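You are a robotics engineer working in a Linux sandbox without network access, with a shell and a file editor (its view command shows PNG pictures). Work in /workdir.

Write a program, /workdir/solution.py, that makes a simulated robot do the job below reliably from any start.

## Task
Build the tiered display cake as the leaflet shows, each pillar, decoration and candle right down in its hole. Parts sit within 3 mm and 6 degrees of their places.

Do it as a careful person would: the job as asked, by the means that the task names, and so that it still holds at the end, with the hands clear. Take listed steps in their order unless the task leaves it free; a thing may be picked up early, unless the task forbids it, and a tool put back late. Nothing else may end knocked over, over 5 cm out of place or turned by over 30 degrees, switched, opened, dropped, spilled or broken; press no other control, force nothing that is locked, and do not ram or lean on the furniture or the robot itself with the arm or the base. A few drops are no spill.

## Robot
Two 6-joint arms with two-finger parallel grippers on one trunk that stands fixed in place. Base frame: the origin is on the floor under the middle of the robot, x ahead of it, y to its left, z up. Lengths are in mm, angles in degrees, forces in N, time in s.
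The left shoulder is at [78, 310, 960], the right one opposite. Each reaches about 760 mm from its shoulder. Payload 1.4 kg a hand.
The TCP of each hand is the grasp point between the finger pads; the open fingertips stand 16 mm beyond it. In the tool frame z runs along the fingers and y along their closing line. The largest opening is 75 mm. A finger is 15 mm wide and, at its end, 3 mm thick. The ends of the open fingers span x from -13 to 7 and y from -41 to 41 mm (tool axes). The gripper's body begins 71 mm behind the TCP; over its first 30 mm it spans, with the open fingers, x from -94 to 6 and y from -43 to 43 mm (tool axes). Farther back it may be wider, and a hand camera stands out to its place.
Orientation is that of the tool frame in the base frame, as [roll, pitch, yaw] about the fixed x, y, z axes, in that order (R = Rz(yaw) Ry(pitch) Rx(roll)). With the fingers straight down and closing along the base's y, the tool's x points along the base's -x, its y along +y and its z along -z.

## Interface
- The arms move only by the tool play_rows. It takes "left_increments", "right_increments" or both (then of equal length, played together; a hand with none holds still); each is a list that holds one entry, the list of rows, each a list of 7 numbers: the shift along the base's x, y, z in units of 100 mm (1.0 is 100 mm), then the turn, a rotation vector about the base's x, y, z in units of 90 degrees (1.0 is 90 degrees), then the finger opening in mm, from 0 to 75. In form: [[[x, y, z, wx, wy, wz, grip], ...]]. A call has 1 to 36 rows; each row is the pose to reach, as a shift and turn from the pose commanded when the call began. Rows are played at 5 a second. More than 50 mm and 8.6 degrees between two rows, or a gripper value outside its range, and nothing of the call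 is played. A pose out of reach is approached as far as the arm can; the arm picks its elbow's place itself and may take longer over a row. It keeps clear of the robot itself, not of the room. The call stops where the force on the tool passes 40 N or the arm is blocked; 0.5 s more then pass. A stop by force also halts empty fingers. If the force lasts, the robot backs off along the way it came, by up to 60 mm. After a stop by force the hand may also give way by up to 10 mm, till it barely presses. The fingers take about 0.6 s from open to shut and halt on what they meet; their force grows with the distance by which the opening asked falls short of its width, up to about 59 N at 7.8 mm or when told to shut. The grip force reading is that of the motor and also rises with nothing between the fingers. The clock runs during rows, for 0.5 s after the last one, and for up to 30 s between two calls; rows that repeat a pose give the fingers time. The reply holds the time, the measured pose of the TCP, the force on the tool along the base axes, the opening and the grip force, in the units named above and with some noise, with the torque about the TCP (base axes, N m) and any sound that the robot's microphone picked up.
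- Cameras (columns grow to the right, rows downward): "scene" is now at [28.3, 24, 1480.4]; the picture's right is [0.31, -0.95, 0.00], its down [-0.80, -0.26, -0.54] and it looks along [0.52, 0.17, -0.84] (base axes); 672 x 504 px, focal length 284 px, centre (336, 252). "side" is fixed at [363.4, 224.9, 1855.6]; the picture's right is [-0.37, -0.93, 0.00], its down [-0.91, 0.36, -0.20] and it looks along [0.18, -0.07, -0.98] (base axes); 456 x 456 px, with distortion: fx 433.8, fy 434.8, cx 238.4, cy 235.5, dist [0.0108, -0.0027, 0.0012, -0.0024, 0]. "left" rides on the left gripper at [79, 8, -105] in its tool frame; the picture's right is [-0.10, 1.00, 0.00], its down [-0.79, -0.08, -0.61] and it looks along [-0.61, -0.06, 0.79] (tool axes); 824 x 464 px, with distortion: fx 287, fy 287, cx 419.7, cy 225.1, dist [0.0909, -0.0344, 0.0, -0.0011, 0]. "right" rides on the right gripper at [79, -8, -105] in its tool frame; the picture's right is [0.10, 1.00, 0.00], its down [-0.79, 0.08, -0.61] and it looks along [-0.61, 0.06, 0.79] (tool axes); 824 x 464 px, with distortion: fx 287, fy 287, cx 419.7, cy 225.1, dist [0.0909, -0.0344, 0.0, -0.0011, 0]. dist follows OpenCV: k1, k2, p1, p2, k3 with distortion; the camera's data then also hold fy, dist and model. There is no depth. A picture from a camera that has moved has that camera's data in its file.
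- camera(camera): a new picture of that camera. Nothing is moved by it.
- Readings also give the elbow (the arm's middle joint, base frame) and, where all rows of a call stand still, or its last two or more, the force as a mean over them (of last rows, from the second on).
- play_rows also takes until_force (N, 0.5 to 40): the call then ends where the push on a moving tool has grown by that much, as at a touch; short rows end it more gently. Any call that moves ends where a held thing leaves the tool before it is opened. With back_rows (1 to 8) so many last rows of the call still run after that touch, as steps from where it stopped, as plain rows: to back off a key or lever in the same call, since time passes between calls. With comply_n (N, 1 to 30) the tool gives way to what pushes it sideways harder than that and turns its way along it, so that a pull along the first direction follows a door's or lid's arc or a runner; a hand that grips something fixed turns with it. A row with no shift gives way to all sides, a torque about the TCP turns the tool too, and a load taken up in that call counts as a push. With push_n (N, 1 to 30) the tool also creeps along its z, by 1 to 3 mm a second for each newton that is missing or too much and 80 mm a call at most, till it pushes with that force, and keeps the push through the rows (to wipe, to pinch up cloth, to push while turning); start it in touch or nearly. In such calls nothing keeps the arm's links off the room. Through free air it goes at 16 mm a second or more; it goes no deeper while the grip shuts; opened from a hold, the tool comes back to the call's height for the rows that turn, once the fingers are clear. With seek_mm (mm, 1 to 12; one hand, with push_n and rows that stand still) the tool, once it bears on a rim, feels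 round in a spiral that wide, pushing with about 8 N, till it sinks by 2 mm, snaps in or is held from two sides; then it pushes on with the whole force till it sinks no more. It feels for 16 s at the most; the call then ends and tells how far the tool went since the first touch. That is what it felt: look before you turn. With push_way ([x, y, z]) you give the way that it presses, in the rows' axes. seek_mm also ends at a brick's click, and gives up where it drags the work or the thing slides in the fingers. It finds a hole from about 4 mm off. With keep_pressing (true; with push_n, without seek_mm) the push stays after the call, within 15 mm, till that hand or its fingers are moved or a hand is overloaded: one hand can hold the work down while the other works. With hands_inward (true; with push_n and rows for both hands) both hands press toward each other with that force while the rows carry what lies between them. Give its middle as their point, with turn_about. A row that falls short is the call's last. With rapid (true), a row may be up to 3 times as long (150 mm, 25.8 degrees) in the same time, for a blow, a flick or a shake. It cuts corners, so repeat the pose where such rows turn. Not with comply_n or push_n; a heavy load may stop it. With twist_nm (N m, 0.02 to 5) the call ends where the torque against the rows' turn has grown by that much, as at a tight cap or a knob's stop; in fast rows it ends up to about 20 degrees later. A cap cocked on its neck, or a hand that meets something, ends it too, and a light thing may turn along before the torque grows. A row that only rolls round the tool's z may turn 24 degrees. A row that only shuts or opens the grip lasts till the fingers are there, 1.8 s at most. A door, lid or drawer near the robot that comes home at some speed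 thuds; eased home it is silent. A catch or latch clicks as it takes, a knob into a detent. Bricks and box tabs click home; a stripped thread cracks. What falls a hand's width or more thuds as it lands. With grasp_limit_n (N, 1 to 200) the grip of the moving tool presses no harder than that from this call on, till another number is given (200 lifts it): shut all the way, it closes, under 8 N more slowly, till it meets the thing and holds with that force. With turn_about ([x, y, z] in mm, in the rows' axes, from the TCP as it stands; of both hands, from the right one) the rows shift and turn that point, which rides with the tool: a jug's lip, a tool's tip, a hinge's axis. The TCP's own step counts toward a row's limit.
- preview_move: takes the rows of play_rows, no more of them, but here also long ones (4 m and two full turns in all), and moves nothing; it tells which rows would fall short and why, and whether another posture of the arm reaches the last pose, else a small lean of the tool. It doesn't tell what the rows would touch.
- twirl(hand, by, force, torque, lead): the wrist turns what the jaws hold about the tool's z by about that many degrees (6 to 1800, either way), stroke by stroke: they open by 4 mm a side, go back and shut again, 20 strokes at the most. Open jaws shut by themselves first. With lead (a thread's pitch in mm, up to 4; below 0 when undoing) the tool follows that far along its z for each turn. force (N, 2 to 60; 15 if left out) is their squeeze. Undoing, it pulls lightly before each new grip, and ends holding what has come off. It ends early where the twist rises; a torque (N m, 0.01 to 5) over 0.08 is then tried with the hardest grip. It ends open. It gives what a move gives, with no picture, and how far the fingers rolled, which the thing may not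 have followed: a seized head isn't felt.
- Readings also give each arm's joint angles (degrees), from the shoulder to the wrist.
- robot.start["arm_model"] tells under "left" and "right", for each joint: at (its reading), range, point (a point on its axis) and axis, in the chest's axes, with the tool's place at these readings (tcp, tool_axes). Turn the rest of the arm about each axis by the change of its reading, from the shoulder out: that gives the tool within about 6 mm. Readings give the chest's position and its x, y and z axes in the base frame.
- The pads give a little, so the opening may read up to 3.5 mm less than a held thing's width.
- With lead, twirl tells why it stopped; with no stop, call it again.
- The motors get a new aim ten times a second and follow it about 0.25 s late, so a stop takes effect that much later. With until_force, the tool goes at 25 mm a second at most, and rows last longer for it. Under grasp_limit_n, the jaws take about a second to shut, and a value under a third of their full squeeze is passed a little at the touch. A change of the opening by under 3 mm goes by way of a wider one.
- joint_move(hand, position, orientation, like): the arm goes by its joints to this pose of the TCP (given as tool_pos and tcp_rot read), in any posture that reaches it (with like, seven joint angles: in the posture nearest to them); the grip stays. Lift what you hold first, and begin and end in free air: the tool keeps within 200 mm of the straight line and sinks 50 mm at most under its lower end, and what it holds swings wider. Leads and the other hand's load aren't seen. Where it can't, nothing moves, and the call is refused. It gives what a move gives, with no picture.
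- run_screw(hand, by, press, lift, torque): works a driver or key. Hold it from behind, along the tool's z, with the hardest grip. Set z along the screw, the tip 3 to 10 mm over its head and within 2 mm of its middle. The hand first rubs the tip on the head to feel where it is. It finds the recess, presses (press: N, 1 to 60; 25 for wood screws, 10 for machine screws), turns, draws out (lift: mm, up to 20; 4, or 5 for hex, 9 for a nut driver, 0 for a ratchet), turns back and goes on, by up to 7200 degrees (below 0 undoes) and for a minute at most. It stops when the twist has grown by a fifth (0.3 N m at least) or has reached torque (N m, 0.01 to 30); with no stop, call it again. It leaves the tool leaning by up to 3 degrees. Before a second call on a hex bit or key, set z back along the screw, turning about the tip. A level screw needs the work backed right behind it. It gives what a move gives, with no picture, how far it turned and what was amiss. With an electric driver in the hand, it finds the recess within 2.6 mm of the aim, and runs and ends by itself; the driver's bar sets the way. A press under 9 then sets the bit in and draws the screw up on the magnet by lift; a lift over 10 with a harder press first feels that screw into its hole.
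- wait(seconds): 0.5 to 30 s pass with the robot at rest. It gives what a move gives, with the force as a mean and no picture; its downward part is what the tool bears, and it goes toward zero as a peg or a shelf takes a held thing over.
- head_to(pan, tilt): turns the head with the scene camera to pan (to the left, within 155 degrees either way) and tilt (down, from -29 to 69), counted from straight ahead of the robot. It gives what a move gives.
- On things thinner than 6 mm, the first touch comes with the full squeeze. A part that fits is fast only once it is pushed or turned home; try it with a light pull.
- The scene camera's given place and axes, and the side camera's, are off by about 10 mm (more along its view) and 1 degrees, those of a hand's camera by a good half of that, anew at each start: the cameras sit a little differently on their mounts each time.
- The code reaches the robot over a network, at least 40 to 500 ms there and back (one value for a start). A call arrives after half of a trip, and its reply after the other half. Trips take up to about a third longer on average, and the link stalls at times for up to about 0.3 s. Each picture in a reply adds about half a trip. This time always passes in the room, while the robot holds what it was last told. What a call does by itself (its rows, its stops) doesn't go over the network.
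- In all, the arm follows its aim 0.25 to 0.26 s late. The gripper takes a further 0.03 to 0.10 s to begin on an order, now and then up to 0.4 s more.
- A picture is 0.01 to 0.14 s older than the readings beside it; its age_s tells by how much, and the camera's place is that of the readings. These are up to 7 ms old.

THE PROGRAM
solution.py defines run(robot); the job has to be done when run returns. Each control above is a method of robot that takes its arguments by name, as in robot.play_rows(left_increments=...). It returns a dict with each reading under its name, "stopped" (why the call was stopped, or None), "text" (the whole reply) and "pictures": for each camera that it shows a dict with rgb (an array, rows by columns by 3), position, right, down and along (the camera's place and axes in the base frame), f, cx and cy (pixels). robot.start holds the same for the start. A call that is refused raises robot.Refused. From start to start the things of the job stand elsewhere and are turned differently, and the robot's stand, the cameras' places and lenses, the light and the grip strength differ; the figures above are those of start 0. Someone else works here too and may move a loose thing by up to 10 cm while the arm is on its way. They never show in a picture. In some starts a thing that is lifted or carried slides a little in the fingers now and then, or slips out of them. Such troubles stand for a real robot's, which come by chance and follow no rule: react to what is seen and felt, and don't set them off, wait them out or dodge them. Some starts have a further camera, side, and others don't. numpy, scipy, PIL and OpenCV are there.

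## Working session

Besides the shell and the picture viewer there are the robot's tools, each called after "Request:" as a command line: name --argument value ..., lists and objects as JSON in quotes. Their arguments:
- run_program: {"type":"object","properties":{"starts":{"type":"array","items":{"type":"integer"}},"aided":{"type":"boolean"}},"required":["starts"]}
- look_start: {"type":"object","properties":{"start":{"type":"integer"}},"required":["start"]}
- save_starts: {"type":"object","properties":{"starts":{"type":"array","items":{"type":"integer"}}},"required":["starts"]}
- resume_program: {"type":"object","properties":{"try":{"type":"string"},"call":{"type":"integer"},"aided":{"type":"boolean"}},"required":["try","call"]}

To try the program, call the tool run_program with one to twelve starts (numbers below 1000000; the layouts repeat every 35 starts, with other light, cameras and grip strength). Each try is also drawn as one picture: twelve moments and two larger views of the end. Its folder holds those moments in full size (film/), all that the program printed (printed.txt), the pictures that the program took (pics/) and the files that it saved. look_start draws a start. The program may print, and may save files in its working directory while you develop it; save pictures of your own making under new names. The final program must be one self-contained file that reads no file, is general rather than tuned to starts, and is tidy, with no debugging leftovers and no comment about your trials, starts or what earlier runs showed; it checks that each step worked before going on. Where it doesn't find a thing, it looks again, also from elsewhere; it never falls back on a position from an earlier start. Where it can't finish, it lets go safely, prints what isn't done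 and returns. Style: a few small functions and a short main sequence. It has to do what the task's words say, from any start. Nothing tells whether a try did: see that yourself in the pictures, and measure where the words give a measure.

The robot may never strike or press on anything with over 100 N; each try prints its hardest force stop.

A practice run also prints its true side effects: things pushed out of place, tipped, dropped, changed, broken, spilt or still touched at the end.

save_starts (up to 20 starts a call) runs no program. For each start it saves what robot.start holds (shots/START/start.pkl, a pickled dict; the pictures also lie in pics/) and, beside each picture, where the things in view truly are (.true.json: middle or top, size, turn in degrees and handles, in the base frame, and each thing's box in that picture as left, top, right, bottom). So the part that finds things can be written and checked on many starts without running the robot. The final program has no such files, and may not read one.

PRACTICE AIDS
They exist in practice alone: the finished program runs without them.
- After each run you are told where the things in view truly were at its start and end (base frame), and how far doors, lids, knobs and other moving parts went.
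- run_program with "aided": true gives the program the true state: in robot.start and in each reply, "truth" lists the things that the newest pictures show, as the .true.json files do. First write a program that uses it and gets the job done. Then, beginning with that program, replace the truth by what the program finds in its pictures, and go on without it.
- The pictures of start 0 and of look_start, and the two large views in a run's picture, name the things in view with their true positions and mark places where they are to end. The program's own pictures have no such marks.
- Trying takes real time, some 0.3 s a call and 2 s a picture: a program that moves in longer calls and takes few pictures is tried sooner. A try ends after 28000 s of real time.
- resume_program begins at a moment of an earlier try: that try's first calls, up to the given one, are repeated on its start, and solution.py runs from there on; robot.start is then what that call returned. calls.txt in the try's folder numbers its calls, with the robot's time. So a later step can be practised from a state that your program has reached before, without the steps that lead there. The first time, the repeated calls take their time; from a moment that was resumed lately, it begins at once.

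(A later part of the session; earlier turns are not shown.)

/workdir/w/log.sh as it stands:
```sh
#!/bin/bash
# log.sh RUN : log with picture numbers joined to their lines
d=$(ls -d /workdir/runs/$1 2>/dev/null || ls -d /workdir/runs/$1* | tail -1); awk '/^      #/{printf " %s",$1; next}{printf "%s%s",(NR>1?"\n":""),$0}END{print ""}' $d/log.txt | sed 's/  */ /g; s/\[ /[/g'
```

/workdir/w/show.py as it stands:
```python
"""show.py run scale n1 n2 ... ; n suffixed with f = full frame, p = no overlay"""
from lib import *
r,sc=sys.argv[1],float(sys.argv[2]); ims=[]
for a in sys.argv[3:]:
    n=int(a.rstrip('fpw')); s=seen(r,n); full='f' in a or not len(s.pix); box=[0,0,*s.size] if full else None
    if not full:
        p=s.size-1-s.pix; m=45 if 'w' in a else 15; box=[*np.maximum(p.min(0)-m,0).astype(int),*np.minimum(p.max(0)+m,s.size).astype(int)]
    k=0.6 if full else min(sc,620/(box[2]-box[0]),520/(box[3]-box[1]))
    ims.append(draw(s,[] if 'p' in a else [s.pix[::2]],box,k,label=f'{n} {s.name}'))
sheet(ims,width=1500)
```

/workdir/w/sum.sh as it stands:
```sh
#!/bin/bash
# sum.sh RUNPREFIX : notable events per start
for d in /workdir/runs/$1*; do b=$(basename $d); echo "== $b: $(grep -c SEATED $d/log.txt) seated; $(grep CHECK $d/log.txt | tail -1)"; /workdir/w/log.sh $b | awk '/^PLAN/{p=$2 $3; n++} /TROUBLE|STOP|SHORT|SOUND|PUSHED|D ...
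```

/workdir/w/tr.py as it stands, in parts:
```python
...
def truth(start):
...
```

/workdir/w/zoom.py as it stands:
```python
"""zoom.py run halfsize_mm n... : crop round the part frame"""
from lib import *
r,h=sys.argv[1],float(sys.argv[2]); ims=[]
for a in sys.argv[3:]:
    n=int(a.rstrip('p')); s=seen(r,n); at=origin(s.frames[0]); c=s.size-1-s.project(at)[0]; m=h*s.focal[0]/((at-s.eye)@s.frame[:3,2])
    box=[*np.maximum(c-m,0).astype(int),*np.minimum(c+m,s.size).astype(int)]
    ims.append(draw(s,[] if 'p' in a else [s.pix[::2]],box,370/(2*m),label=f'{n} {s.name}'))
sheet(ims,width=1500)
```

Request:
run_program --starts '[70,64,62,72,73,74,75,76]' --aided true

```text
start 70: the program ran to its end; ended at 1939 s after 774 calls; force stops 0; side effects: none; picture: runs/035_start70/film.png
truly, at the start (base frame, mm): large cake tier middle [548.0, 180.0, 781.0], turned -94.0 degrees; cake pillar middle [504.0, 609.0, 796.0], turned -92.0 degrees; sugar rose middle [448.0, 611.0, 781.0], turned -92.0 degrees; candle holder middle [478.0, -231.0, 765.0], turned -91.0 degrees; cake candle middle [534.0, -232.0, 780.0], turned -91.0 degrees; cake pillar middle [503.0, 559.0, 796.0], turned -92.0 degrees; sugar rose middle [447.0, 561.0, 781.0], turned -92.0 degrees; candle holder middle [479.0, -181.0, 765.0], turned -91.0 degrees; cake candle middle [535.0, -182.0, 780.0], turned -91.0 degrees; cake pillar middle [501.0, 509.0, 796.0], turned -92.0 degrees; sugar rose middle [445.0, 511.0, 781.0], turned -92.0 degrees; candle holder middle [480.0, -131.0, 765.0], turned -91.0 degrees; cake candle middle [536.0, -132.0, 780.0], turned -91.0 degrees; cake pillar middle [500.0, 459.0, 796.0], turned -92.0 degrees; sugar rose middle [444.0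, 461.0, 781.0], turned -92.0 degrees; candle holder middle [481.0, -81.0, 765.0], turned -91.0 degrees
truly, at the end (base frame, mm): large cake tier middle [556.0, 170.0, 781.0], turned -99.0 degrees; cake pillar middle [529.0, 209.0, 836.0], turned -151.0 degrees; sugar rose middle [567.0, 245.0, 821.0], turned 156.0 degrees; candle holder middle [549.0, 129.0, 940.0], turned -12.0 degrees; cake candle middle [550.0, 129.0, 977.0], turned -19.0 degrees; cake pillar middle [518.0, 143.0, 836.0], turned -169.0 degrees; sugar rose middle [630.0, 158.0, 821.0], turned -152.0 degrees; candle holder middle [514.0, 178.0, 940.0], turned -55.0 degrees; cake candle middle [515.0, 177.0, 977.0], turned -69.0 degrees; cake pillar middle [594.0, 198.0, 836.0], turned -153.0 degrees; sugar rose middle [543.0, 96.0, 821.0], turned 133.0 degrees; candle holder middle [564.0, 214.0, 940.0], turned -137.0 degrees; cake candle middle [564.0, 214.0, 977.0], turned -137.0 degrees; cake pillar middle [583.0, 133.0, 836.0], turned -161.0 degrees; sugar rose middle [481.0, 183.0, 821.0], turned -134.0 degrees; candle holder middle [599.0, 163.0, 940.0], turned -55.0 degrees

start 64: the program ran to its end; ended at 2154 s after 812 calls; force stops 0; side effects: none; picture: runs/035_start64/film.png
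truly, at the start (base frame, mm): large cake tier middle [571.0, 169.0, 781.0], turned -88.0 degrees; cake pillar middle [467.0, 549.0, 796.0], turned -93.0 degrees; sugar rose middle [411.0, 552.0, 781.0], turned -93.0 degrees; candle holder middle [392.0, -221.0, 765.0], turned -111.0 degrees; cake candle middle [444.0, -240.0, 780.0], turned -111.0 degrees; cake pillar middle [465.0, 499.0, 796.0], turned -93.0 degrees; sugar rose middle [409.0, 502.0, 781.0], turned -93.0 degrees; candle holder middle [409.0, -174.0, 765.0], turned -111.0 degrees; cake candle middle [462.0, -193.0, 780.0], turned -111.0 degrees; cake pillar middle [462.0, 449.0, 796.0], turned -93.0 degrees; sugar rose middle [406.0, 452.0, 781.0], turned -93.0 degrees; candle holder middle [427.0, -127.0, 765.0], turned -111.0 degrees; cake candle middle [479.0, -147.0, 780.0], turned -111.0 degrees; cake pillar middle [460.0, 400.0, 796.0], turned -93.0 degrees; sugar rose middle [404.0, 402.0, 781.0], turned -93.0 degrees; candle holder middle [444.0, -80.0, 765.0], turned -111.0 degrees
truly, at the end (base frame, mm): large cake tier middle [577.0, 159.0, 781.0], turned -86.0 degrees; cake pillar middle [542.0, 190.0, 836.0], turned -145.0 degrees; sugar rose middle [652.0, 165.0, 821.0], turned -130.0 degrees; candle holder middle [535.0, 156.0, 940.0], turned -40.0 degrees; cake candle middle [581.0, 116.0, 977.0], turned -25.0 degrees; cake pillar middle [547.0, 124.0, 836.0], turned -152.0 degrees; sugar rose middle [583.0, 84.0, 821.0], turned 147.0 degrees; candle holder middle [574.0, 202.0, 940.0], turned -142.0 degrees; cake candle middle [574.0, 202.0, 977.0], turned -140.0 degrees; cake pillar middle [607.0, 195.0, 836.0], turned -145.0 degrees; sugar rose middle [571.0, 235.0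, 821.0], turned -34.0 degrees; candle holder middle [581.0, 116.0, 940.0], turned -40.0 degrees; cake candle middle [620.0, 163.0, 977.0], turned -70.0 degrees; cake pillar middle [612.0, 129.0, 836.0], turned -152.0 degrees; sugar rose middle [502.0, 154.0, 821.0], turned -130.0 degrees; candle holder middle [620.0, 163.0, 940.0], turned -62.0 degrees

start 62: the program ran to its end; ended at 2187 s after 809 calls; force stops 0; side effects: none; picture: runs/035_start62/film.png
truly, at the start (base frame, mm): large cake tier middle [592.0, 186.0, 781.0], turned -88.0 degrees; cake pillar middle [458.0, 562.0, 796.0], turned -76.0 degrees; sugar rose middle [404.0, 548.0, 781.0], turned -76.0 degrees; candle holder middle [436.0, -250.0, 765.0], turned -96.0 degrees; cake candle middle [492.0, -256.0, 780.0], turned -96.0 degrees; cake pillar middle [470.0, 513.0, 796.0], turned -76.0 degrees; sugar rose middle [416.0, 499.0, 781.0], turned -76.0 degrees; candle holder middle [442.0, -201.0, 765.0], turned -96.0 degrees; cake candle middle [497.0, -206.0, 780.0], turned -96.0 degrees; cake pillar middle [483.0, 465.0, 796.0], turned -76.0 degrees; sugar rose middle [429.0, 451.0, 781.0], turned -76.0 degrees; candle holder middle [447.0, -151.0, 765.0], turned -96.0 degrees; cake candle middle [503.0, -157.0, 780.0], turned -96.0 degrees; cake pillar middle [495.0, 417.0, 796.0], turned -76.0 degrees; sugar rose middle [441.0, 403.0, 781.0], turned -76.0 degrees; candle holder middle [452.0, -101.0, 765.0], turned -96.0 degrees
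truly, at the end (base frame, mm): large cake tier middle [608.0, 175.0, 781.0], turned -89.0 degrees; cake pillar middle [574.0, 207.0, 836.0], turned -125.0 degrees; sugar rose middle [683.0, 176.0, 821.0], turned -127.0 degrees; candle holder middle [609.0, 132.0, 940.0], turned -12.0 degrees; cake candle middle [610.0, 132.0, 977.0], turned -24.0 degrees; cake pillar middle [575.0, 141.0, 836.0], turned -166.0 degrees; sugar rose middle [606.0, 250.0, 821.0], turned -179.0 degrees; candle holder middle [566.0, 174.0, 940.0], turned -44.0 degrees; cake candle middle [566.0, 175.0, 977.0], turned -58.0 degrees; cake pillar middle [640.0, 208.0, 836.0], turned -150.0 degrees; sugar rose middle [532.0, 173.0, 821.0], turned -128.0 degrees; candle holder middle [608.0, 217.0, 940.0], turned -134.0 degrees; cake candle middle [608.0, 217.0, 977.0], turned -130.0 degrees; cake pillar middle [641.0, 142.0, 836.0], turned -166.0 degrees; sugar rose middle [609.0, 99.0, 821.0], turned -141.0 degrees; candle holder middle [651.0, 175.0, 940.0], turned -45.0 degrees

start 72: the program ran to its end; ended at 1941 s after 774 calls; force stops 0; side effects: none; picture: runs/035_start72/film.png
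truly, at the start (base frame, mm): large cake tier middle [562.0, 173.0, 781.0], turned -94.0 degrees; cake pillar middle [455.0, 580.0, 796.0], turned -96.0 degrees; sugar rose middle [400.0, 586.0, 781.0], turned -96.0 degrees; candle holder middle [446.0, -271.0, 765.0], turned -86.0 degrees; cake candle middle [502.0, -266.0, 780.0], turned -86.0 degrees; cake pillar middle [450.0, 530.0, 796.0], turned -96.0 degrees; sugar rose middle [394.0, 536.0, 781.0], turned -96.0 degrees; candle holder middle [442.0, -221.0, 765.0], turned -86.0 degrees; cake candle middle [498.0, -217.0, 780.0], turned -86.0 degrees; cake pillar middle [445.0, 480.0, 796.0], turned -96.0 degrees; sugar rose middle [389.0, 486.0, 781.0], turned -96.0 degrees; candle holder middle [439.0, -171.0, 765.0], turned -86.0 degrees; cake candle middle [495.0, -167.0, 780.0], turned -86.0 degrees; cake pillar middle [439.0, 431.0, 796.0], turned -96.0 degrees; sugar rose middle [384.0, 437.0, 781.0], turned -96.0 degrees; candle holder middle [435.0, -121.0, 765.0], turned -86.0 degrees
truly, at the end (base frame, mm): large cake tier middle [570.0, 174.0, 781.0], turned -99.0 degrees; cake pillar middle [542.0, 212.0, 836.0], turned -152.0 degrees; sugar rose middle [644.0, 161.0, 821.0], turned -151.0 degrees; candle holder middle [563.0, 131.0, 940.0], turned -9.0 degrees; cake candle middle [564.0, 132.0, 977.0], turned -10.0 degrees; cake pillar middle [531.0, 147.0, 836.0], turned -167.0 degrees; sugar rose middle [557.0, 99.0, 821.0], turned 126.0 degrees; candle holder middle [528.0, 181.0, 940.0], turned -44.0 degrees; cake candle middle [528.0, 180.0, 977.0], turned -50.0 degrees; cake pillar middle [607.0, 201.0, 836.0], turned -156.0 degrees; sugar rose middle [581.0, 248.0, 821.0],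 turned 156.0 degrees; candle holder middle [577.0, 216.0, 940.0], turned -132.0 degrees; cake candle middle [578.0, 216.0, 977.0], turned -126.0 degrees; cake pillar middle [596.0, 136.0, 836.0], turned -163.0 degrees; sugar rose middle [495.0, 186.0, 821.0], turned -145.0 degrees; candle holder middle [612.0, 167.0, 940.0], turned -55.0 degrees

start 73: the program ran to its end; ended at 2172 s after 814 calls; force stops 0; side effects: none; picture: runs/035_start73/film.png
truly, at the start (base frame, mm): large cake tier middle [562.0, 197.0, 781.0], turned -88.0 degrees; cake pillar middle [447.0, 606.0, 796.0], turned -72.0 degrees; sugar rose middle [394.0, 589.0, 781.0], turned -72.0 degrees; candle holder middle [461.0, -176.0, 765.0], turned -88.0 degrees; cake candle middle [517.0, -174.0, 780.0], turned -88.0 degrees; cake pillar middle [462.0, 558.0, 796.0], turned -72.0 degrees; sugar rose middle [409.0, 541.0, 781.0], turned -72.0 degrees; candle holder middle [459.0, -126.0, 765.0], turned -88.0 degrees; cake candle middle [515.0, -124.0, 780.0], turned -88.0 degrees; cake pillar middle [477.0, 511.0, 796.0], turned -72.0 degrees; sugar rose middle [424.0, 494.0, 781.0], turned -72.0 degrees; candle holder middle [457.0, -76.0, 765.0], turned -88.0 degrees; cake candle middle [513.0, -74.0, 780.0], turned -88.0 degrees; cake pillar middle [493.0, 463.0, 796.0], turned -72.0 degrees; sugar rose middle [439.0, 446.0, 781.0], turned -72.0 degrees; candle holder middle [455.0, -26.0, 765.0], turned -88.0 degrees
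truly, at the end (base frame, mm): large cake tier middle [555.0, 189.0, 781.0], turned -88.0 degrees; cake pillar middle [521.0, 221.0, 836.0], turned -126.0 degrees; sugar rose middle [631.0, 191.0, 821.0], turned -127.0 degrees; candle holder middle [557.0, 146.0, 940.0], turned -13.0 degrees; cake candle middle [554.0, 232.0, 977.0], turned -126.0 degrees; cake pillar middle [523.0, 155.0, 836.0], turned -158.0 degrees; sugar rose middle [557.0, 113.0, 821.0], turned 143.0 degrees; candle holder middle [513.0, 187.0, 940.0], turned -43.0 degrees; cake candle middle [558.0, 146.0, 977.0], turned -131.0 degrees; cake pillar middle [587.0, 223.0, 836.0], turned -142.0 degrees; sugar rose middle [553.0, 264.0, 821.0], turned -37.0 degrees; candle holder middle [554.0, 232.0, 940.0], turned -125.0 degrees; cake candle middle [599.0, 190.0, 977.0], turned -72.0 degrees; cake pillar middle [589.0, 157.0, 836.0], turned -151.0 degrees; sugar rose middle [479.0, 187.0, 821.0], turned -112.0 degrees; candle holder middle [599.0, 190.0, 940.0], turned -49.0 degrees

start 74: the program ran to its end; ended at 2167 s after 768 calls; force stops 0; side effects: none; picture: runs/035_start74/film.png
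truly, at the start (base frame, mm): large cake tier middle [540.0, 197.0, 781.0], turned -89.0 degrees; cake pillar middle [449.0, 560.0, 796.0], turned -89.0 degrees; sugar rose middle [393.0, 559.0, 781.0], turned -89.0 degrees; candle holder middle [462.0, -255.0, 765.0], turned -91.0 degrees; cake candle middle [518.0, -256.0, 780.0], turned -91.0 degrees; cake pillar middle [450.0, 510.0, 796.0], turned -89.0 degrees; sugar rose middle [394.0, 509.0, 781.0], turned -89.0 degrees; candle holder middle [463.0, -205.0, 765.0], turned -91.0 degrees; cake candle middle [519.0, -206.0, 780.0], turned -91.0 degrees; cake pillar middle [450.0, 460.0, 796.0], turned -89.0 degrees; sugar rose middle [394.0, 459.0, 781.0], turned -89.0 degrees; candle holder middle [463.0, -155.0, 765.0], turned -91.0 degrees; cake candle middle [519.0, -156.0, 780.0], turned -91.0 degrees; cake pillar middle [451.0, 410.0, 796.0], turned -89.0 degrees; sugar rose middle [395.0, 409.0, 781.0], turned -89.0 degrees; candle holder middle [464.0, -105.0, 765.0], turned -91.0 degrees
truly, at the end (base frame, mm): large cake tier middle [553.0, 195.0, 781.0], turned -86.0 degrees; cake pillar middle [517.0, 224.0, 836.0], turned -130.0 degrees; sugar rose middle [628.0, 200.0, 821.0], turned -124.0 degrees; candle holder middle [510.0, 191.0, 940.0], turned -41.0 degrees; cake candle middle [555.0, 151.0, 977.0], turned -4.0 degrees; cake pillar middle [522.0, 159.0, 836.0], turned -163.0 degrees; sugar rose middle [558.0, 119.0, 821.0], turned 146.0 degrees; candle holder middle [556.0, 151.0, 940.0], turned -6.0 degrees; cake candle middle [510.0, 192.0, 977.0], turned -56.0 degrees; cake pillar middle [583.0, 230.0, 836.0], turned -148.0 degrees; sugar rose middle [547.0, 270.0, 821.0],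 turned -34.0 degrees; candle holder middle [549.0, 237.0, 940.0], turned -130.0 degrees; cake candle middle [548.0, 236.0, 977.0], turned -125.0 degrees; cake pillar middle [588.0, 164.0, 836.0], turned -155.0 degrees; sugar rose middle [477.0, 189.0, 821.0], turned -123.0 degrees; candle holder middle [595.0, 196.0, 940.0], turned -41.0 degrees

start 75: the program ran to its end; ended at 1869 s after 761 calls; force stops 0; side effects: none; picture: runs/035_start75/film.png
truly, at the start (base frame, mm): large cake tier middle [600.0, 196.0, 781.0], turned -90.0 degrees; cake pillar middle [486.0, 607.0, 796.0], turned -86.0 degrees; sugar rose middle [430.0, 603.0, 781.0], turned -86.0 degrees; candle holder middle [417.0, -243.0, 765.0], turned -103.0 degrees; cake candle middle [472.0, -256.0, 780.0], turned -103.0 degrees; cake pillar middle [490.0, 557.0, 796.0], turned -86.0 degrees; sugar rose middle [434.0, 553.0, 781.0], turned -86.0 degrees; candle holder middle [429.0, -194.0, 765.0], turned -103.0 degrees; cake candle middle [483.0, -207.0, 780.0], turned -103.0 degrees; cake pillar middle [493.0, 507.0, 796.0], turned -86.0 degrees; sugar rose middle [437.0, 503.0, 781.0], turned -86.0 degrees; candle holder middle [440.0, -145.0, 765.0], turned -103.0 degrees; cake candle middle [495.0, -158.0, 780.0], turned -103.0 degrees; cake pillar middle [497.0, 457.0, 796.0], turned -86.0 degrees; sugar rose middle [441.0, 453.0, 781.0], turned -86.0 degrees; candle holder middle [452.0, -97.0, 765.0], turned -103.0 degrees
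truly, at the end (base frame, mm): large cake tier middle [599.0, 187.0, 781.0], turned -101.0 degrees; cake pillar middle [573.0, 226.0, 836.0], turned -150.0 degrees; sugar rose middle [673.0, 173.0, 821.0], turned -146.0 degrees; candle holder middle [557.0, 196.0, 940.0], turned -60.0 degrees; cake candle middle [592.0, 146.0, 977.0], turned -27.0 degrees; cake pillar middle [560.0, 161.0, 836.0], turned -168.0 degrees; sugar rose middle [585.0, 113.0, 821.0], turned 130.0 degrees; candle holder middle [607.0, 230.0, 940.0], turned -146.0 degrees; cake candle middle [607.0, 229.0, 977.0], turned -146.0 degrees; cake pillar middle [637.0, 214.0, 836.0], turned -159.0 degrees; sugar rose middle [613.0, 262.0, 821.0], turned -49.0 degrees; candle holder middle [591.0, 145.0, 940.0], turned -41.0 degrees; cake candle middle [642.0, 180.0, 977.0], turned -81.0 degrees; cake pillar middle [625.0, 149.0, 836.0], turned -166.0 degrees; sugar rose middle [524.0, 202.0, 821.0], turned -139.0 degrees; candle holder middle [641.0, 180.0, 940.0], turned -70.0 degrees

start 76: the program ran to its end; ended at 2253 s after 807 calls; force stops 0; side effects: none; picture: runs/035_start76/film.png
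truly, at the start (base frame, mm): large cake tier middle [607.0, 187.0, 781.0], turned -88.0 degrees; cake pillar middle [452.0, 592.0, 796.0], turned -90.0 degrees; sugar rose middle [396.0, 591.0, 781.0], turned -90.0 degrees; candle holder middle [441.0, -240.0, 765.0], turned -97.0 degrees; cake candle middle [497.0, -246.0, 780.0], turned -97.0 degrees; cake pillar middle [453.0, 542.0, 796.0], turned -90.0 degrees; sugar rose middle [397.0, 541.0, 781.0], turned -90.0 degrees; candle holder middle [447.0, -190.0, 765.0], turned -97.0 degrees; cake candle middle [503.0, -197.0, 780.0], turned -97.0 degrees; cake pillar middle [453.0, 492.0, 796.0], turned -90.0 degrees; sugar rose middle [397.0, 491.0, 781.0], turned -90.0 degrees; candle holder middle [453.0, -140.0, 765.0], turned -97.0 degrees; cake candle middle [509.0, -147.0, 780.0], turned -97.0 degrees; cake pillar middle [453.0, 442.0, 796.0], turned -90.0 degrees; sugar rose middle [397.0, 441.0, 781.0], turned -90.0 degrees; candle holder middle [459.0, -91.0, 765.0], turned -97.0 degrees
truly, at the end (base frame, mm): large cake tier middle [609.0, 184.0, 781.0], turned -89.0 degrees; cake pillar middle [575.0, 216.0, 836.0], turned -143.0 degrees; sugar rose middle [684.0, 185.0, 821.0], turned -127.0 degrees; candle holder middle [567.0, 182.0, 940.0], turned -42.0 degrees; cake candle middle [610.0, 140.0, 977.0], turned -22.0 degrees; cake pillar middle [577.0, 149.0, 836.0], turned -169.0 degrees; sugar rose middle [610.0, 108.0, 821.0], turned 143.0 degrees; candle holder middle [608.0, 226.0, 940.0], turned -127.0 degrees; cake candle middle [567.0, 181.0, 977.0], turned -45.0 degrees; cake pillar middle [641.0, 217.0, 836.0], turned -153.0 degrees; sugar rose middle [606.0, 259.0, 821.0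], turned -178.0 degrees; candle holder middle [610.0, 140.0, 940.0], turned -27.0 degrees; cake candle middle [609.0, 225.0, 977.0], turned 1.0 degrees; cake pillar middle [642.0, 151.0, 836.0], turned -161.0 degrees; sugar rose middle [533.0, 182.0, 821.0], turned -133.0 degrees; candle holder middle [652.0, 184.0, 940.0], turned -43.0 degrees
```

```bash
cd /workdir; w/sum.sh 035 | cut -c1-200; cat runs/035*/printed.txt | grep -v "^$" | cut -c1-160 | sort | uniq -c | head; for d in runs/035*; do echo $d $(grep -c POOR $d/log.txt); grep "^   candle" $d/log.txt | awk '{gsub(/[\[\]]/,""); printf "%s %s(%s) %.1f | ",substr($2,1,1),$3,$4,sqrt($8*$8+$9*$9)} END{print ""}'; done
```

```text
== 035_start62: 20 seated; CHECK END call 809 sim 2186.80 real 2526 cpu 297
 2 bellleft: DRAWN [456.9 148.2 822.0] 1.90 goal [455.0 147.4 822.0]
 24 heartleft: PUSHED -45.00 [488.4 131.0 822.0] 0.54 home [590.9 177.7 822.0] 1.04
 24 heartleft: PUSHED 35.00 [569.4 165.4 822.0] 1.64 home [590.9 177.7 822.0] 1.04
 24 heartleft: PUSHED 30.00 [589.6 173.6 822.0] 0.38 home [590.9 177.7 822.0] 1.04
== 035_start64: 20 seated; CHECK END call 812 sim 2153.50 real 2516 cpu 317
 2 bellleft: DRAWN [453.4 167.7 822.0] 2.55 goal [455.0 167.0 822.0]
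 24 heartleft: PUSHED -40.00 [491.9 152.4 822.0] 3.70 home [577.2 167.5 822.0] 2.61
 24 heartleft: PUSHED 5.00 [572.3 162.6 822.0] 4.75 home [577.2 167.5 822.0] 2.61
== 035_start70: 20 seated; CHECK END call 774 sim 1938.50 real 2271 cpu 285
 2 bellleft: DRAWN [453.1 192.5 822.0] -4.20 goal [455.0 192.0 822.0]
 24 heartleft: PUSHED -40.00 [491.0 176.0 822.0] -8.05 home [550.7 184.6 822.0] -3.64
 24 heartleft: PUSHED 5.00 [546.4 180.0 822.0] -10.56 home [550.7 184.6 822.0] -3.64
== 035_start72: 20 seated; CHECK END call 774 sim 1940.80 real 2339 cpu 308
 1 bellleft: DRAWN [454.7 183.2 822.0] -3.69 goal [455.0 182.8 822.0]
 11 pinktier: TROUBLE the pink tier is not where it was
 24 heartleft: PUSHED -40.00 [493.5 159.1 822.0] -8.85 home [565.6 176.2 822.0] -3.64
 24 heartleft: PUSHED 5.00 [562.2 170.1 822.0] -10.91 home [565.6 176.2 822.0] -3.64
== 035_start73: 21 seated; CHECK END call 814 sim 2171.50 real 2580 cpu 324
 2 bellleft: DRAWN [459.5 216.4 822.0] 1.40 goal [455.0 215.9 822.0]
 18 candleleft: TROUBLE the candle does not sit right
 24 heartleft: PUSHED -40.00 [520.1 203.2 822.0] 5.63 home [562.7 206.7 822.0] 2.03
 24 heartleft: PUSHED 5.00 [558.2 205.1 822.0] 5.44 home [562.7 206.7 822.0] 2.03
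== 035_start74: 20 seated; CHECK END call 768 sim 2167.10 real 2482 cpu 300
 2 bellleft: DRAWN [453.0 164.0 822.0] 0.07 goal [455.0 163.4 822.0]
 22 heartleft: PUSHED -40.00 [496.0 139.0 822.0] 3.25 home [542.5 194.3 822.0] 0.80
 22 heartleft: PUSHED 40.00 [540.4 188.8 822.0] 5.98 home [542.5 194.3 822.0] 0.80
== 035_start75: 20 seated; CHECK END call 761 sim 1869.20 real 2225 cpu 284
 2 bellleft: DRAWN [453.8 191.6 822.0] -0.15 goal [455.0 190.7 822.0]
 22 heartleft: PUSHED -35.00 [503.0 180.6 822.0] -3.48 home [605.1 190.7 822.0] 0.04
 22 heartleft: PUSHED 5.00 [586.1 185.6 822.0] -9.28 home [605.1 190.7 822.0] 0.04
 22 heartleft: PUSHED 15.00 [602.7 188.8 822.0] -11.33 home [605.1 190.7 822.0] 0.04
== 035_start76: 20 seated; CHECK END call 807 sim 2252.60 real 2567 cpu 300
 2 bellleft: DRAWN [455.3 187.4 822.0] 0.69 goal [455.0 186.5 822.0]
 11 pinktier: STOPPED 372 stopped in row 9 (left hand): the held thing left the tool; the commanded pose is now the measured one
 11 pinktier: TROUBLE a pink tier has fallen
 11 pinktier: TROUBLE a fallen pink tier was not found
 12 pinktier: TROUBLE the pink tier is not where it was
 23 heartleft: PUSHED -40.00 [503.9 166.5 822.0] 3.30 home [607.6 189.6 822.0] 1.22
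 23 heartleft: PUSHED 5.00 [587.0 178.8 822.0] 2.99 home [607.6 189.6 822.0] 1.22
 23 heartleft: PUSHED 30.00 [606.4 185.7 822.0] 0.87 home [607.6 189.6 822.0] 1.22
runs/035_start62 0
l 0.62(24) 0.9 | l 1.00(84) 0.7 | l 0.99(86) 1.9 | l 0.98(88) 0.8 | r -1(0) 0.9 | r -1(0) 0.7 | r 0.96(27) 1.7 | r 0.93(42) 1.2 | 
runs/035_start64 3
l 0.68(31) 0.0 | l 0.99(85) 0.6 | l 0.99(85) 0.9 | l 1.00(84) 1.4 | r -1(0) 0.0 | r -1(0) 0.6 | r -1(0) 0.9 | r 1.00(41) 0.9 | 
runs/035_start70 0
l 0.30(10) 0.2 | l 0.99(85) 0.8 | l 0.98(43) 0.6 | l 0.99(87) 0.5 | r -1(0) 0.2 | r -1(0) 0.8 | r 0.96(55) 1.1 | r 1.00(41) 1.3 | 
runs/035_start72 2
l 0.00(11) 0.1 | l 0.89(85) 2.4 | l 0.84(86) 2.5 | l 1.00(86) 1.1 | r -1(0) 0.1 | r -1(0) 2.4 | r -1(0) 2.5 | r -1(0) 1.1 | 
runs/035_start73 5
l 0.68(25) 0.1 | l 1.00(84) 1.4 | l 1.00(88) 0.2 | l 0.99(88) 0.4 | r -1(0) 0.1 | r -1(0) 1.4 | r 1.00(57) 0.7 | r 0.71(85) 1.9 | 
runs/035_start74 4
l 0.68(28) 1.3 | l 0.98(85) 1.2 | l 0.99(86) 0.4 | l 1.00(84) 2.0 | r -1(0) 1.4 | r -1(0) 1.2 | r 1.00(43) 1.1 | r 0.98(43) 1.2 | 
runs/035_start75 0
l 0.50(12) 1.3 | l 0.93(86) 1.7 | l 0.99(86) 1.1 | l 1.00(87) 0.2 | r -1(0) 1.3 | r -1(0) 1.7 | r 0.95(55) 1.3 | r 0.99(85) 1.3 | 
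runs/035_start76 0
l 0.67(21) 0.1 | l 0.99(85) 0.4 | l 0.99(85) 1.7 | l 0.98(86) 1.4 | r -1(0) 0.1 | r -1(0) 0.4 | r -1(0) 1.7 | r -1(0) 1.4 | 
```

View /workdir/runs/035_start74/film.png

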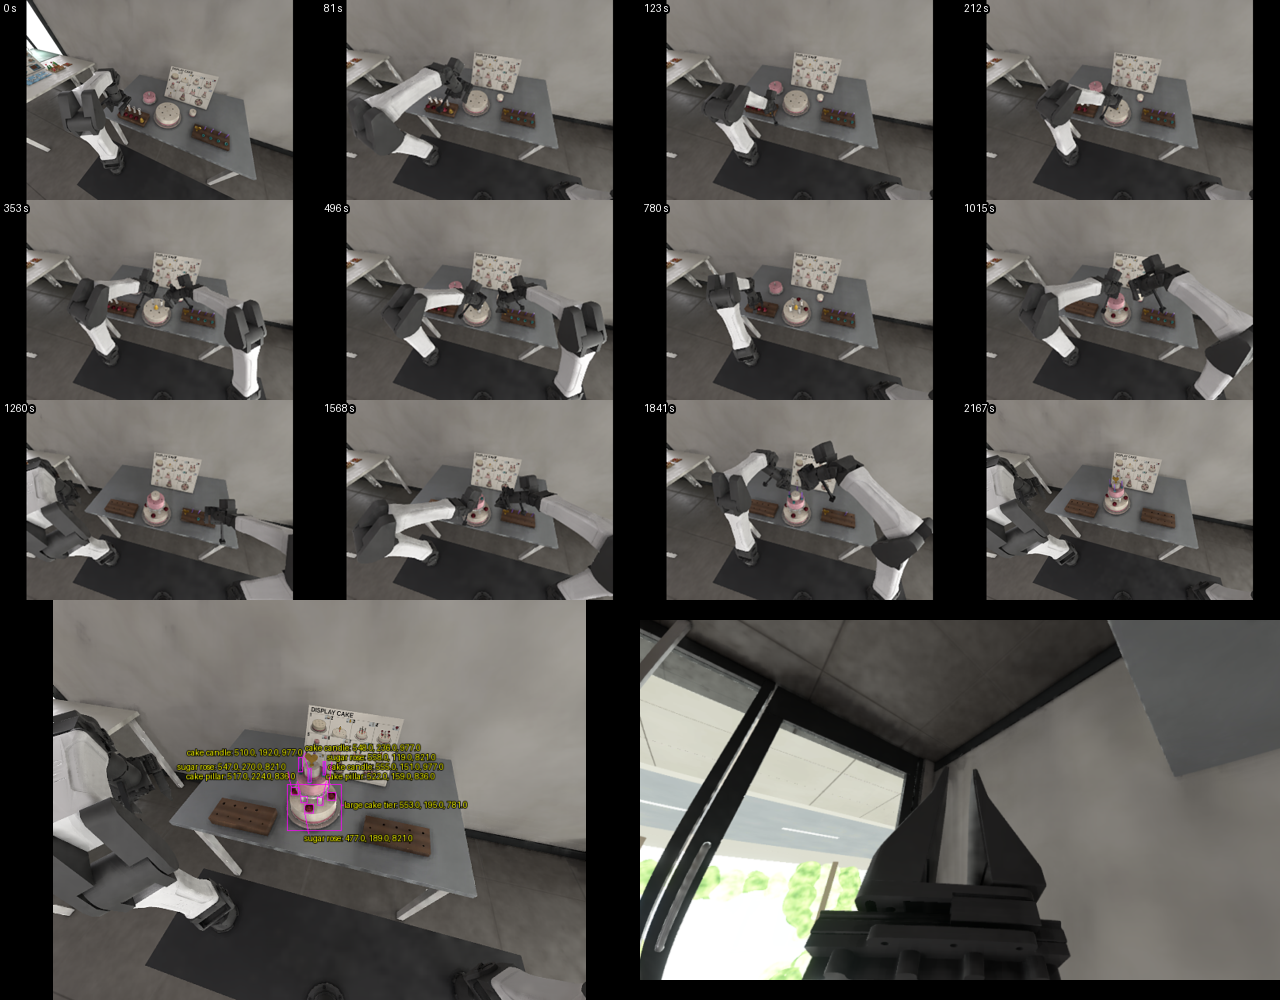

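```bash
cd /workdir; w/log.sh 035_start76 | awk '/^PLAN pink/{c++} c>=1 && c<=3' | grep -v "moved\|repeat" | cut -c1-200 | head -60; sed -n '368,376p' runs/035_start76/calls.txt | cut -c1-250
```

```text
PLAN pink tier left [40.0 -15.0 -15.0 30.0 30.0] [589.1 418.1 813.4]
 travel right [230.0 -530.0 1050.0] rise 0 0 spare 10.1 [30.0 28.1] 37
 overlook 1 23.36 62.34
 travel left [535.3 439.8 930.0] rise 0 60 spare 6.9 [18.2 30.0] 18
 sight left pink tier [8.6 4.8 -7.5 0.7 -0.1 -0.7] share 0.94 268
 travel left [593.9 425.1 880.1] rise 0 0 spare 4.8 [30.0 22.8] 7
 sight left pink tier [1.0 1.4 0.7 0.2 0.3 -0.4] share 0.90 254
 sight left pink tier [0.0 3.9 1.5 0.2 -0.2 0.7] share 0.75 293
 settle [1.0 -0.3 2.2 0.1 -0.0 -0.1]
 settle [-0.7 -0.4 -2.5 -0.0 0.1 -0.1]
 settle [-1.4 -0.9 -2.1 -0.1 0.1 0.1]
 grasp miss [-1.4 -0.9 -2.1 -0.1 0.1 0.1]
 gripped pink tier 12.10 [-0.9 -0.3 0.1 -0.0 0.3 -0.1] 45.50
 lifted 12.10 [-1.2 -1.3 -4.4 -0.3 0.6 -0.1] [7.2 2.9 -4.6]
 try [-0.3 0.1 -0.9 0.0 0.4 -0.1] 0.82 253
 try [-0.3 0.1 -0.9 0.0 0.4 -0.0] 0.73 253
 try [0.5 -0.6 -0.9 0.4 0.9 -0.1] 0.70 254
 try [-0.3 0.3 4.6 -0.2 0.2 -0.1] 0.17 246
 in hand 1 [-0.3 0.1 -0.9 0.0 0.4 -0.1] 0.82
SEATING 0 -15.86 30.00 30.00
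 side view 17.40 38 0.43
 travel left [453.1 183.4 1001.9] rise 120 0 spare 0.4 [8.8 25.2] 18
STOPPED 372 stopped in row 9 (left hand): the held thing left the tool; the commanded pose is now the measured one
TROUBLE a pink tier has fallen
CHECK trouble call 372 sim 1006.50 real 1036 cpu 129
 travel left [230.0 530.0 1050.0] rise 0 0 spare 6.2 [24.2 30.0] 24
TROUBLE a fallen pink tier was not found
CHECK trouble call 374 sim 1014.70 real 1041 cpu 130
PLAN pink tier left [40.0 15.0 15.0 30.0 30.0] [576.9 379.6 963.6]
 overlook 4 24.80 25.35
 travel left [519.4 375.0 1080.3] rise 0 0 spare 12.0 [30.0 30.0] 17
 sight left pink tier [9.1 -33.0 17.9 -0.8 -3.1 -7.3] share 0.17 338 #121
TROUBLE the pink tier is not where it was
CHECK trouble call 376 sim 1020.90 real 1049 cpu 132
 travel left [230.0 530.0 1050.0] rise 0 0 spare 12.0 [30.0 30.0] 17
 travel left [402.9 342.2 1024.8] rise 0 0 spare 12.0 [30.0 30.0] 14
 sight left pink tier [-1.9 -3.1 -2.4 -0.7 0.7 -9.6] share 0.08 212 #122
find pink tier [578.1 411.3 811.7] -19.19 0.98 376
 sight left pink tier [-0.1 -0.0 -1.9 -0.3 -1.4 -0.0] share 0.98 376
 travel left [230.0 530.0 1050.0] rise 0 0 spare 12.0 [30.0 30.0] 14
PLAN pink tier left [40.0 97.5 -82.5 30.0 30.0] [573.0 412.3 813.4]
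 overlook 113 24.86 72.34
 travel left [513.0 378.4 930.0] rise 0 0 spare 12.0 [30.0 30.0] 17
 sight left pink tier [0.1 3.5 5.0 0.3 -0.5 -0.3] share 0.95 285
 travel left [571.1 410.1 880.1] rise 0 0 spare 4.7 [30.0 22.7] 7
 sight left pink tier [-1.3 4.3 1.0 -0.2 0.3 -0.2] share 0.95 241
 sight left pink tier [-0.4 -0.3 -0.1 -0.0 -0.1 0.0] share 0.77 276
 settle [0.1 3.3 -4.3 -0.3 -0.5 -0.1]
 settle [-0.1 -0.2 -0.7 -0.4 -0.1 0.0]
 grasp miss [-0.1 -0.2 -0.7 -0.4 -0.1 0.0]
 gripped pink tier 12.20 [0.3 0.2 -0.0 -0.0 -0.1 0.0] 39.90
 lifted 12.10 [-3.4 -1.6 -7.2 -0.1 1.0 -0.1] [-0.7 1.2 -4.6]
 try [0.0 -0.2 0.7 -0.7 0.2 0.1] 0.80 242
 try [0.0 -0.2 0.7 -0.7 0.2 0.1] 0.70 242
 try [-0.1 -0.3 -5.3 -1.4 0.3 -0.1] 0.14 243
 try [0.0 -0.4 5.9 -1.0 0.3 -0.0] 0.17 241
 in hand 1 [0.0 -0.2 0.7 -0.7 0.2 0.1] 0.80
SEATING 0 -83.60 30.00 30.00
 side view 17.40 38 0.80
 travel left [458.2 187.0 1001.7] rise 180 0 spare 4.4 [7.2 25.2] 46
368 999.0 s play_rows
369 1001.2 s play_rows
370 1002.8 s play_rows
371 1003.1 s camera
372 1006.5 s play_rows
373 1008.9 s play_rows
374 1014.7 s play_rows
375 1020.9 s play_rows
376 1021.2 s camera
```

```bash
cd /workdir; w/log.sh 035_start73 | awk '/^PLAN candle [lr]/{c++} c>=1 && c<=2' | grep -v "moved\|repeat\|travel\|settle\|  try" | cut -c1-200 | head -64
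```

```text
PLAN candle left [40.0 -15.0 0.0 21.6 14.9] [513.0 -73.7 746.0]
 overlook 73 23.67 29.44
 sight left low rack [3.1 5.9 3.8 -0.2 -0.6 1.0] share 0.85 556
 sight left low rack [0.9 -2.2 0.2 -0.2 -0.0 -0.0] share 0.85 477
 adjust l/low rack 0.83(403) l/candle 1.00(76) #198
 sight left low rack [-0.5 -0.9 -0.7 -0.1 -0.1 0.0] share 0.84 586
 adjust l/low rack 0.81(512) l/candle 0.93(74) #199
 grasp miss [0.4 0.2 -0.4 -0.1 -0.1 0.1]
 gripped candle 6.50 [0.5 -0.2 0.5 -0.1 -0.1 0.0] 48.20
 lifted 6.50 [0.4 -0.3 -2.2 -0.0 -0.1 -0.1] [0.8 -0.7 -3.3]
 try [0.9 -0.8 0.4 -0.6 -0.9 0.0] 0.93 105
 in hand 1 [0.9 -0.8 0.4 -0.6 -0.9 0.0] 0.93
SEATING 0 4.02 15.33 15.33
 side view 15.00 94 0.36
 try [0.7 0.2 -0.2 0.1 -0.9 -0.0] 0.91 105
 in hand 1 [0.7 0.2 -0.2 0.1 -0.9 -0.0] 0.91
 sight left large tier [0.1 1.0 -4.3 0.5 -0.0 0.9] share 0.69 93
 sight right large tier [1.1 0.6 0.1 0.5 -0.5 -0.4] share 0.79 471
 adjust l/large tier 0.64(94) l/candle holder 0.00(0) l/candle 0.94(104) r/large tier 0.82(411) r/candle holder 0.62(61) r/candle 0.94(96) #200 #201
 tip [-1.8 -0.8 40.6] tilt [-0.3 -0.6 -1.0] True
 adjust l/large tier 0.63(181) l/candle holder 0.00(0) l/candle 0.87(45) r/large tier 0.83(410) r/candle holder 0.66(61) r/candle 0.98(96) #202 #203
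 tip [0.8 0.4 15.3] tilt [0.0 -0.6 -0.0] True
 adjust l/large tier 0.65(239) l/candle holder 0.00(0) l/candle 0.74(23) r/large tier 0.82(409) r/candle holder 0.62(56) r/candle 1.00(44) #204 #205
 tip [1.1 0.3 0.4] tilt [0.4 1.1 0.1] True
 adjust l/large tier 0.65(248) l/candle holder 0.00(0) l/candle 0.86(21) r/large tier 0.82(409) r/candle holder 0.71(55) r/candle 1.00(44) #206 #207
 tip [0.6 -0.5 0.2] tilt [-0.2 -0.2 0.0] True
 adjust l/large tier 0.69(80) l/candle 1.00(63) r/large tier 0.83(464) r/candle 0.97(88) #208 #209
SEATED candle 0.98 151 [0.4 -0.4 -0.7 0.2 -0.7 -0.0]
CHECK candle call 604 sim 1571.10 real 1803 cpu 223
PLAN candle left [40.0 -45.0 -82.5 24.3 14.1] [518.4 -119.7 746.0]
 overlook 20 22.50 31.32
 sight left low rack [0.2 -1.5 5.9 -0.4 -0.0 -0.4] share 0.93 355
 sight left low rack [-2.3 -1.5 0.9 -0.3 -0.2 0.3] share 0.91 266
 adjust l/low rack 0.90(192) l/candle 1.00(76) #210
 sight left low rack [-1.0 -0.6 -0.1 -0.1 -0.0 0.0] share 0.86 345
 adjust l/low rack 0.82(272) l/candle 0.93(73) #211
 grasp miss [0.0 -0.5 -0.0 -0.1 -0.0 -0.1]
 gripped candle 6.60 [-0.0 1.8 -1.6 0.3 0.0 0.2] 26.50
 lifted 6.60 [0.3 0.3 -3.3 0.2 0.2 0.0] [-0.1 0.2 -2.7]
 try [0.7 -1.0 0.9 -0.9 -0.7 0.0] 0.90 97
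 in hand 1 [0.7 -1.0 0.9 -0.9 -0.7 0.0] 0.90
SEATING 0 -85.01 12.48 12.48
 side view 15.00 128 0.33
 try [0.3 -0.9 -0.4 -1.1 -0.4 0.0] 0.91 98
 in hand 1 [0.3 -0.9 -0.4 -1.1 -0.4 0.0] 0.91
 sight left large tier [-0.2 -0.2 -5.9 0.0 -0.3 -0.4] share 0.94 174
 sight right large tier [1.2 4.7 1.2 0.2 0.2 -0.0] share 0.92 794
 adjust l/large tier 0.89(174) l/candle holder 0.00(0) l/candle 0.91(98) r/large tier 0.91(733) r/candle holder 1.00(61) r/candle 0.87(110) #212 #213
 tip [0.2 0.6 40.7] tilt [-1.5 0.1 0.5] True
 adjust l/large tier 0.72(299) l/candle holder 0.00(0) l/candle 0.76(37) r/large tier 0.91(693) r/candle holder 1.00(61) r/candle 0.88(109) #214 #215
 tip [1.3 1.7 16.0] tilt [0.3 -0.0 0.2] True
 adjust l/large tier 0.75(287) l/candle holder 0.00(0) l/candle 0.76(37) r/large tier 0.90(684) r/candle holder 1.00(61) r/candle 0.86(110) #216 #217
 tip [-0.0 -0.2 15.8] tilt [-0.2 -0.2 0.0] True
 adjust l/large tier 0.66(354) l/candle holder 0.00(0) l/candle 0.62(16) r/large tier 0.89(640) r/candle holder 1.00(56) r/candle 0.70(61) #218 #219
 tip [-0.2 -0.5 2.4] tilt [-0.2 1.6 -0.1] True
NOTE moving [1.6 1.9 0.9]
 adjust l/large tier 0.65(367) l/candle holder 0.00(0) l/candle 0.18(11) r/large tier 0.89(632) r/candle holder 1.00(56) r/candle 0.67(57) #220 #221
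 tip [0.0 -0.6 -0.8] tilt [-0.1 0.2 0.1] True
 adjust l/large tier 0.82(167) l/candle 0.98(63) r/large tier 0.92(743) r/candle 0.92(86) #222 #223
SEATED candle 0.95 149 [-0.4 -0.5 -1.7 2.7 -1.9 -0.0]
TROUBLE the candle does not sit right
CHECK trouble call 643 sim 1676.30 real 1926 cpu 236
```

```bash
cd /workdir; cat w/tr.py | head -20; python3 - <<'E'
import ast,glob
for l in open('runs/035_start73/truth.txt'):
    c,cam,t=ast.literal_eval(l)
    if 630<=c<=668:
        print(c,cam,[(x['name'][:12],[round(v,1) for v in x.get('middle',[])],x.get('tilt')) for x in t if 'candle' in x['name'] and x['middle'][2]>900 and 'holder' not in x['name']])
print(t[0])
for d in sorted(glob.glob('runs/035*')):
    last={}
    L=open(d+'/truth.txt').readlines()[-3:]
    print(d,[max([x.get('tilt',0) for x in ast.literal_eval(l)[2]]+[0]) for l in L],[len(ast.literal_eval(l)[2]) for l in L])
E
```

```text
from lib import *
def truth(start):
    T=json.load(open(sorted(glob.glob('/workdir/shots/%d/pics/*.true.json'%(start%35)))[1]))['things']; out={}
    for name,part,K,P in(('high rack','cake pillar',HIGH_RACK,PILLAR),('low rack','cake candle',LOW_RACK,CANDLE)):
        ps=[t for t in T if t['name']==part]; yaw=ps[0]['yaw']+90
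        c=np.mean([t['centre'] for t in ps],0); loc=np.mean(K.places[P],0)
        o=c-apply(upright((0,0,0),yaw),loc); out[name]=np.r_[o[:2],yaw]
    for t in T:
        if 'tier' in t['name']: out[t['name']]=np.r_[t['centre'][:2],t['yaw']]
    return out
if __name__=='__main__':
    for s in sys.argv[1:]: print(s,truth(int(s)))Traceback (most recent call last):
  File "<stdin>", line 5, in <module>
KeyError: 'middle'
```

```bash
cd /workdir/w; python3 show.py 035_start76 3 121f 122f; cp a.png b.png; python3 zoom.py 035_start73 55 220 221 222 223
```

```text
(no output)
```

View /workdir/w/a.png

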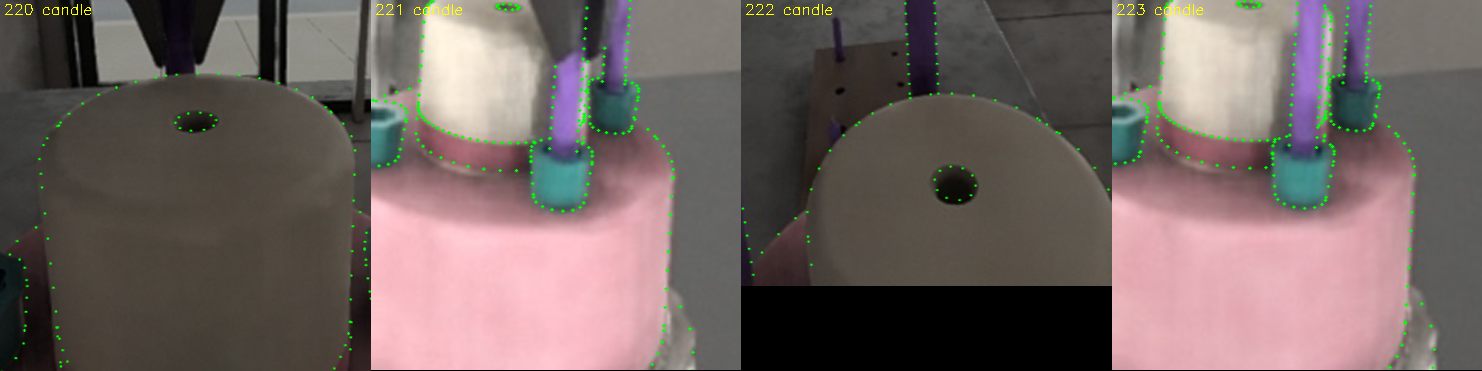

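```bash
cd /workdir; python3 - <<'E'
import ast,glob
for l in open('runs/035_start73/truth.txt'):
    c,cam,t=ast.literal_eval(l)
    if c==642: print([x for x in t if 'candle' in x['name']][:2])
    if 630<=c<=668:
        print(c,cam,[([round(v,1) for v in x['centre']],x.get('tilt')) for x in t if x['name']=='cake candle' and x['centre'][2]>900])
for d in sorted(glob.glob('runs/035*')):
    L=open(d+'/truth.txt').readlines()[-3:]
    print(d,[max([x.get('tilt',0) for x in ast.literal_eval(l)[2]]+[0]) for l in L],[len(ast.literal_eval(l)[2]) for l in L])
E
```

```text
630 right [([463.0, 168.0, 994.0], 1), ([503.0, 211.0, 977.0], 0)]
631 None [([464.0, 168.0, 981.0], 3), ([503.0, 211.0, 977.0], 0)]
632 left [([464.0, 168.0, 981.0], 3), ([503.0, 211.0, 977.0], 0)]
633 right [([463.0, 168.0, 981.0], 3), ([503.0, 211.0, 977.0], 0)]
634 None [([463.0, 168.0, 977.0], 1), ([503.0, 211.0, 977.0], 0)]
635 None [([463.0, 168.0, 977.0], 1), ([503.0, 211.0, 977.0], 0)]
636 left [([463.0, 168.0, 977.0], 1), ([503.0, 211.0, 977.0], 0)]
637 right [([463.0, 168.0, 977.0], 1), ([503.0, 211.0, 977.0], 0)]
638 None [([463.0, 168.0, 978.0], 1), ([503.0, 211.0, 977.0], 0)]
639 right [([463.0, 168.0, 978.0], 1), ([503.0, 211.0, 977.0], 0)]
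640 None [([462.0, 167.0, 977.0], 0), ([503.0, 211.0, 977.0], 0)]
641 None [([462.0, 167.0, 977.0], 1), ([503.0, 211.0, 977.0], 0)]
[{'name': 'candle holder', 'centre': [461.0, 167.0, 940.0], 'size': [17.0, 17.0, 30.0], 'yaw': -13.0, 'tilt': 0, 'foot_top_z': [925.0, 955.0]}, {'name': 'cake candle', 'centre': [515.0, -175.0, 780.0], 'size': [8.0, 8.0, 68.0], 'yaw': -88.0, 'tilt': 0, 'foot_top_z': [746.0, 814.0]}]
642 left [([460.0, 167.0, 977.0], 2), ([503.0, 211.0, 977.0], 0)]
643 right [([461.0, 167.0, 977.0], 0), ([503.0, 211.0, 977.0], 0)]
644 None [([461.0, 167.0, 977.0], 0), ([503.0, 211.0, 977.0], 0)]
645 None [([461.0, 167.0, 977.0], 0), ([503.0, 211.0, 977.0], 0)]
646 None [([461.0, 167.0, 977.0], 0), ([503.0, 211.0, 977.0], 0)]
647 None [([461.0, 167.0, 977.0], 0), ([503.0, 211.0, 977.0], 0)]
648 left [([461.0, 167.0, 977.0], 0), ([503.0, 211.0, 977.0], 0)]
649 None [([461.0, 167.0, 977.0], 0), ([503.0, 211.0, 977.0], 0)]
650 left [([461.0, 167.0, 977.0], 0), ([503.0, 211.0, 977.0], 0)]
651 None [([461.0, 167.0, 977.0], 0), ([503.0, 211.0, 977.0], 0)]
652 None [([461.0, 167.0, 977.0], 0), ([503.0, 211.0, 977.0], 0)]
653 left [([461.0, 167.0, 977.0], 0), ([503.0, 211.0, 977.0], 0)]
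654 None [([461.0, 167.0, 977.0], 0), ([503.0, 211.0, 977.0], 0)]
655 left [([461.0, 167.0, 977.0], 0), ([503.0, 211.0, 977.0], 0)]
656 None [([461.0, 167.0, 977.0], 0), ([503.0, 211.0, 977.0], 0)]
657 None [([462.0, 167.0, 977.0], 0), ([503.0, 211.0, 977.0], 0)]
658 None [([461.0, 167.0, 1001.0], 0), ([503.0, 211.0, 977.0], 0)]
659 left [([461.0, 167.0, 1001.0], 0), ([503.0, 211.0, 977.0], 0)]
660 None [([462.0, 169.0, 1012.0], 3), ([503.0, 211.0, 977.0], 0)]
661 None [([463.0, 169.0, 1012.0], 3), ([503.0, 211.0, 977.0], 0)]
662 left [([463.0, 169.0, 1012.0], 3), ([503.0, 211.0, 977.0], 0)]
663 right [([463.0, 169.0, 1012.0], 3), ([503.0, 211.0, 977.0], 0)]
664 None [([460.0, 170.0, 996.0], 4), ([503.0, 211.0, 977.0], 0)]
665 None [([461.0, 170.0, 991.0], 4), ([503.0, 211.0, 977.0], 0)]
666 None [([462.0, 171.0, 993.0], 4), ([503.0, 211.0, 977.0], 0)]
667 left [([462.0, 171.0, 993.0], 4), ([503.0, 211.0, 977.0], 0)]
668 right [([462.0, 171.0, 993.0], 4), ([503.0, 211.0, 977.0], 0)]
runs/035_start62 [0, 0, 0] [16, 16, 16]
runs/035_start64 [0, 0, 0] [16, 16, 16]
runs/035_start70 [0, 0, 0] [16, 16, 16]
runs/035_start72 [0, 0, 0] [16, 16, 16]
runs/035_start73 [0, 0, 0] [16, 16, 16]
runs/035_start74 [0, 0, 0] [16, 16, 16]
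runs/035_start75 [0, 0, 0] [16, 16, 16]
runs/035_start76 [0, 0, 0] [16, 16, 16]
```

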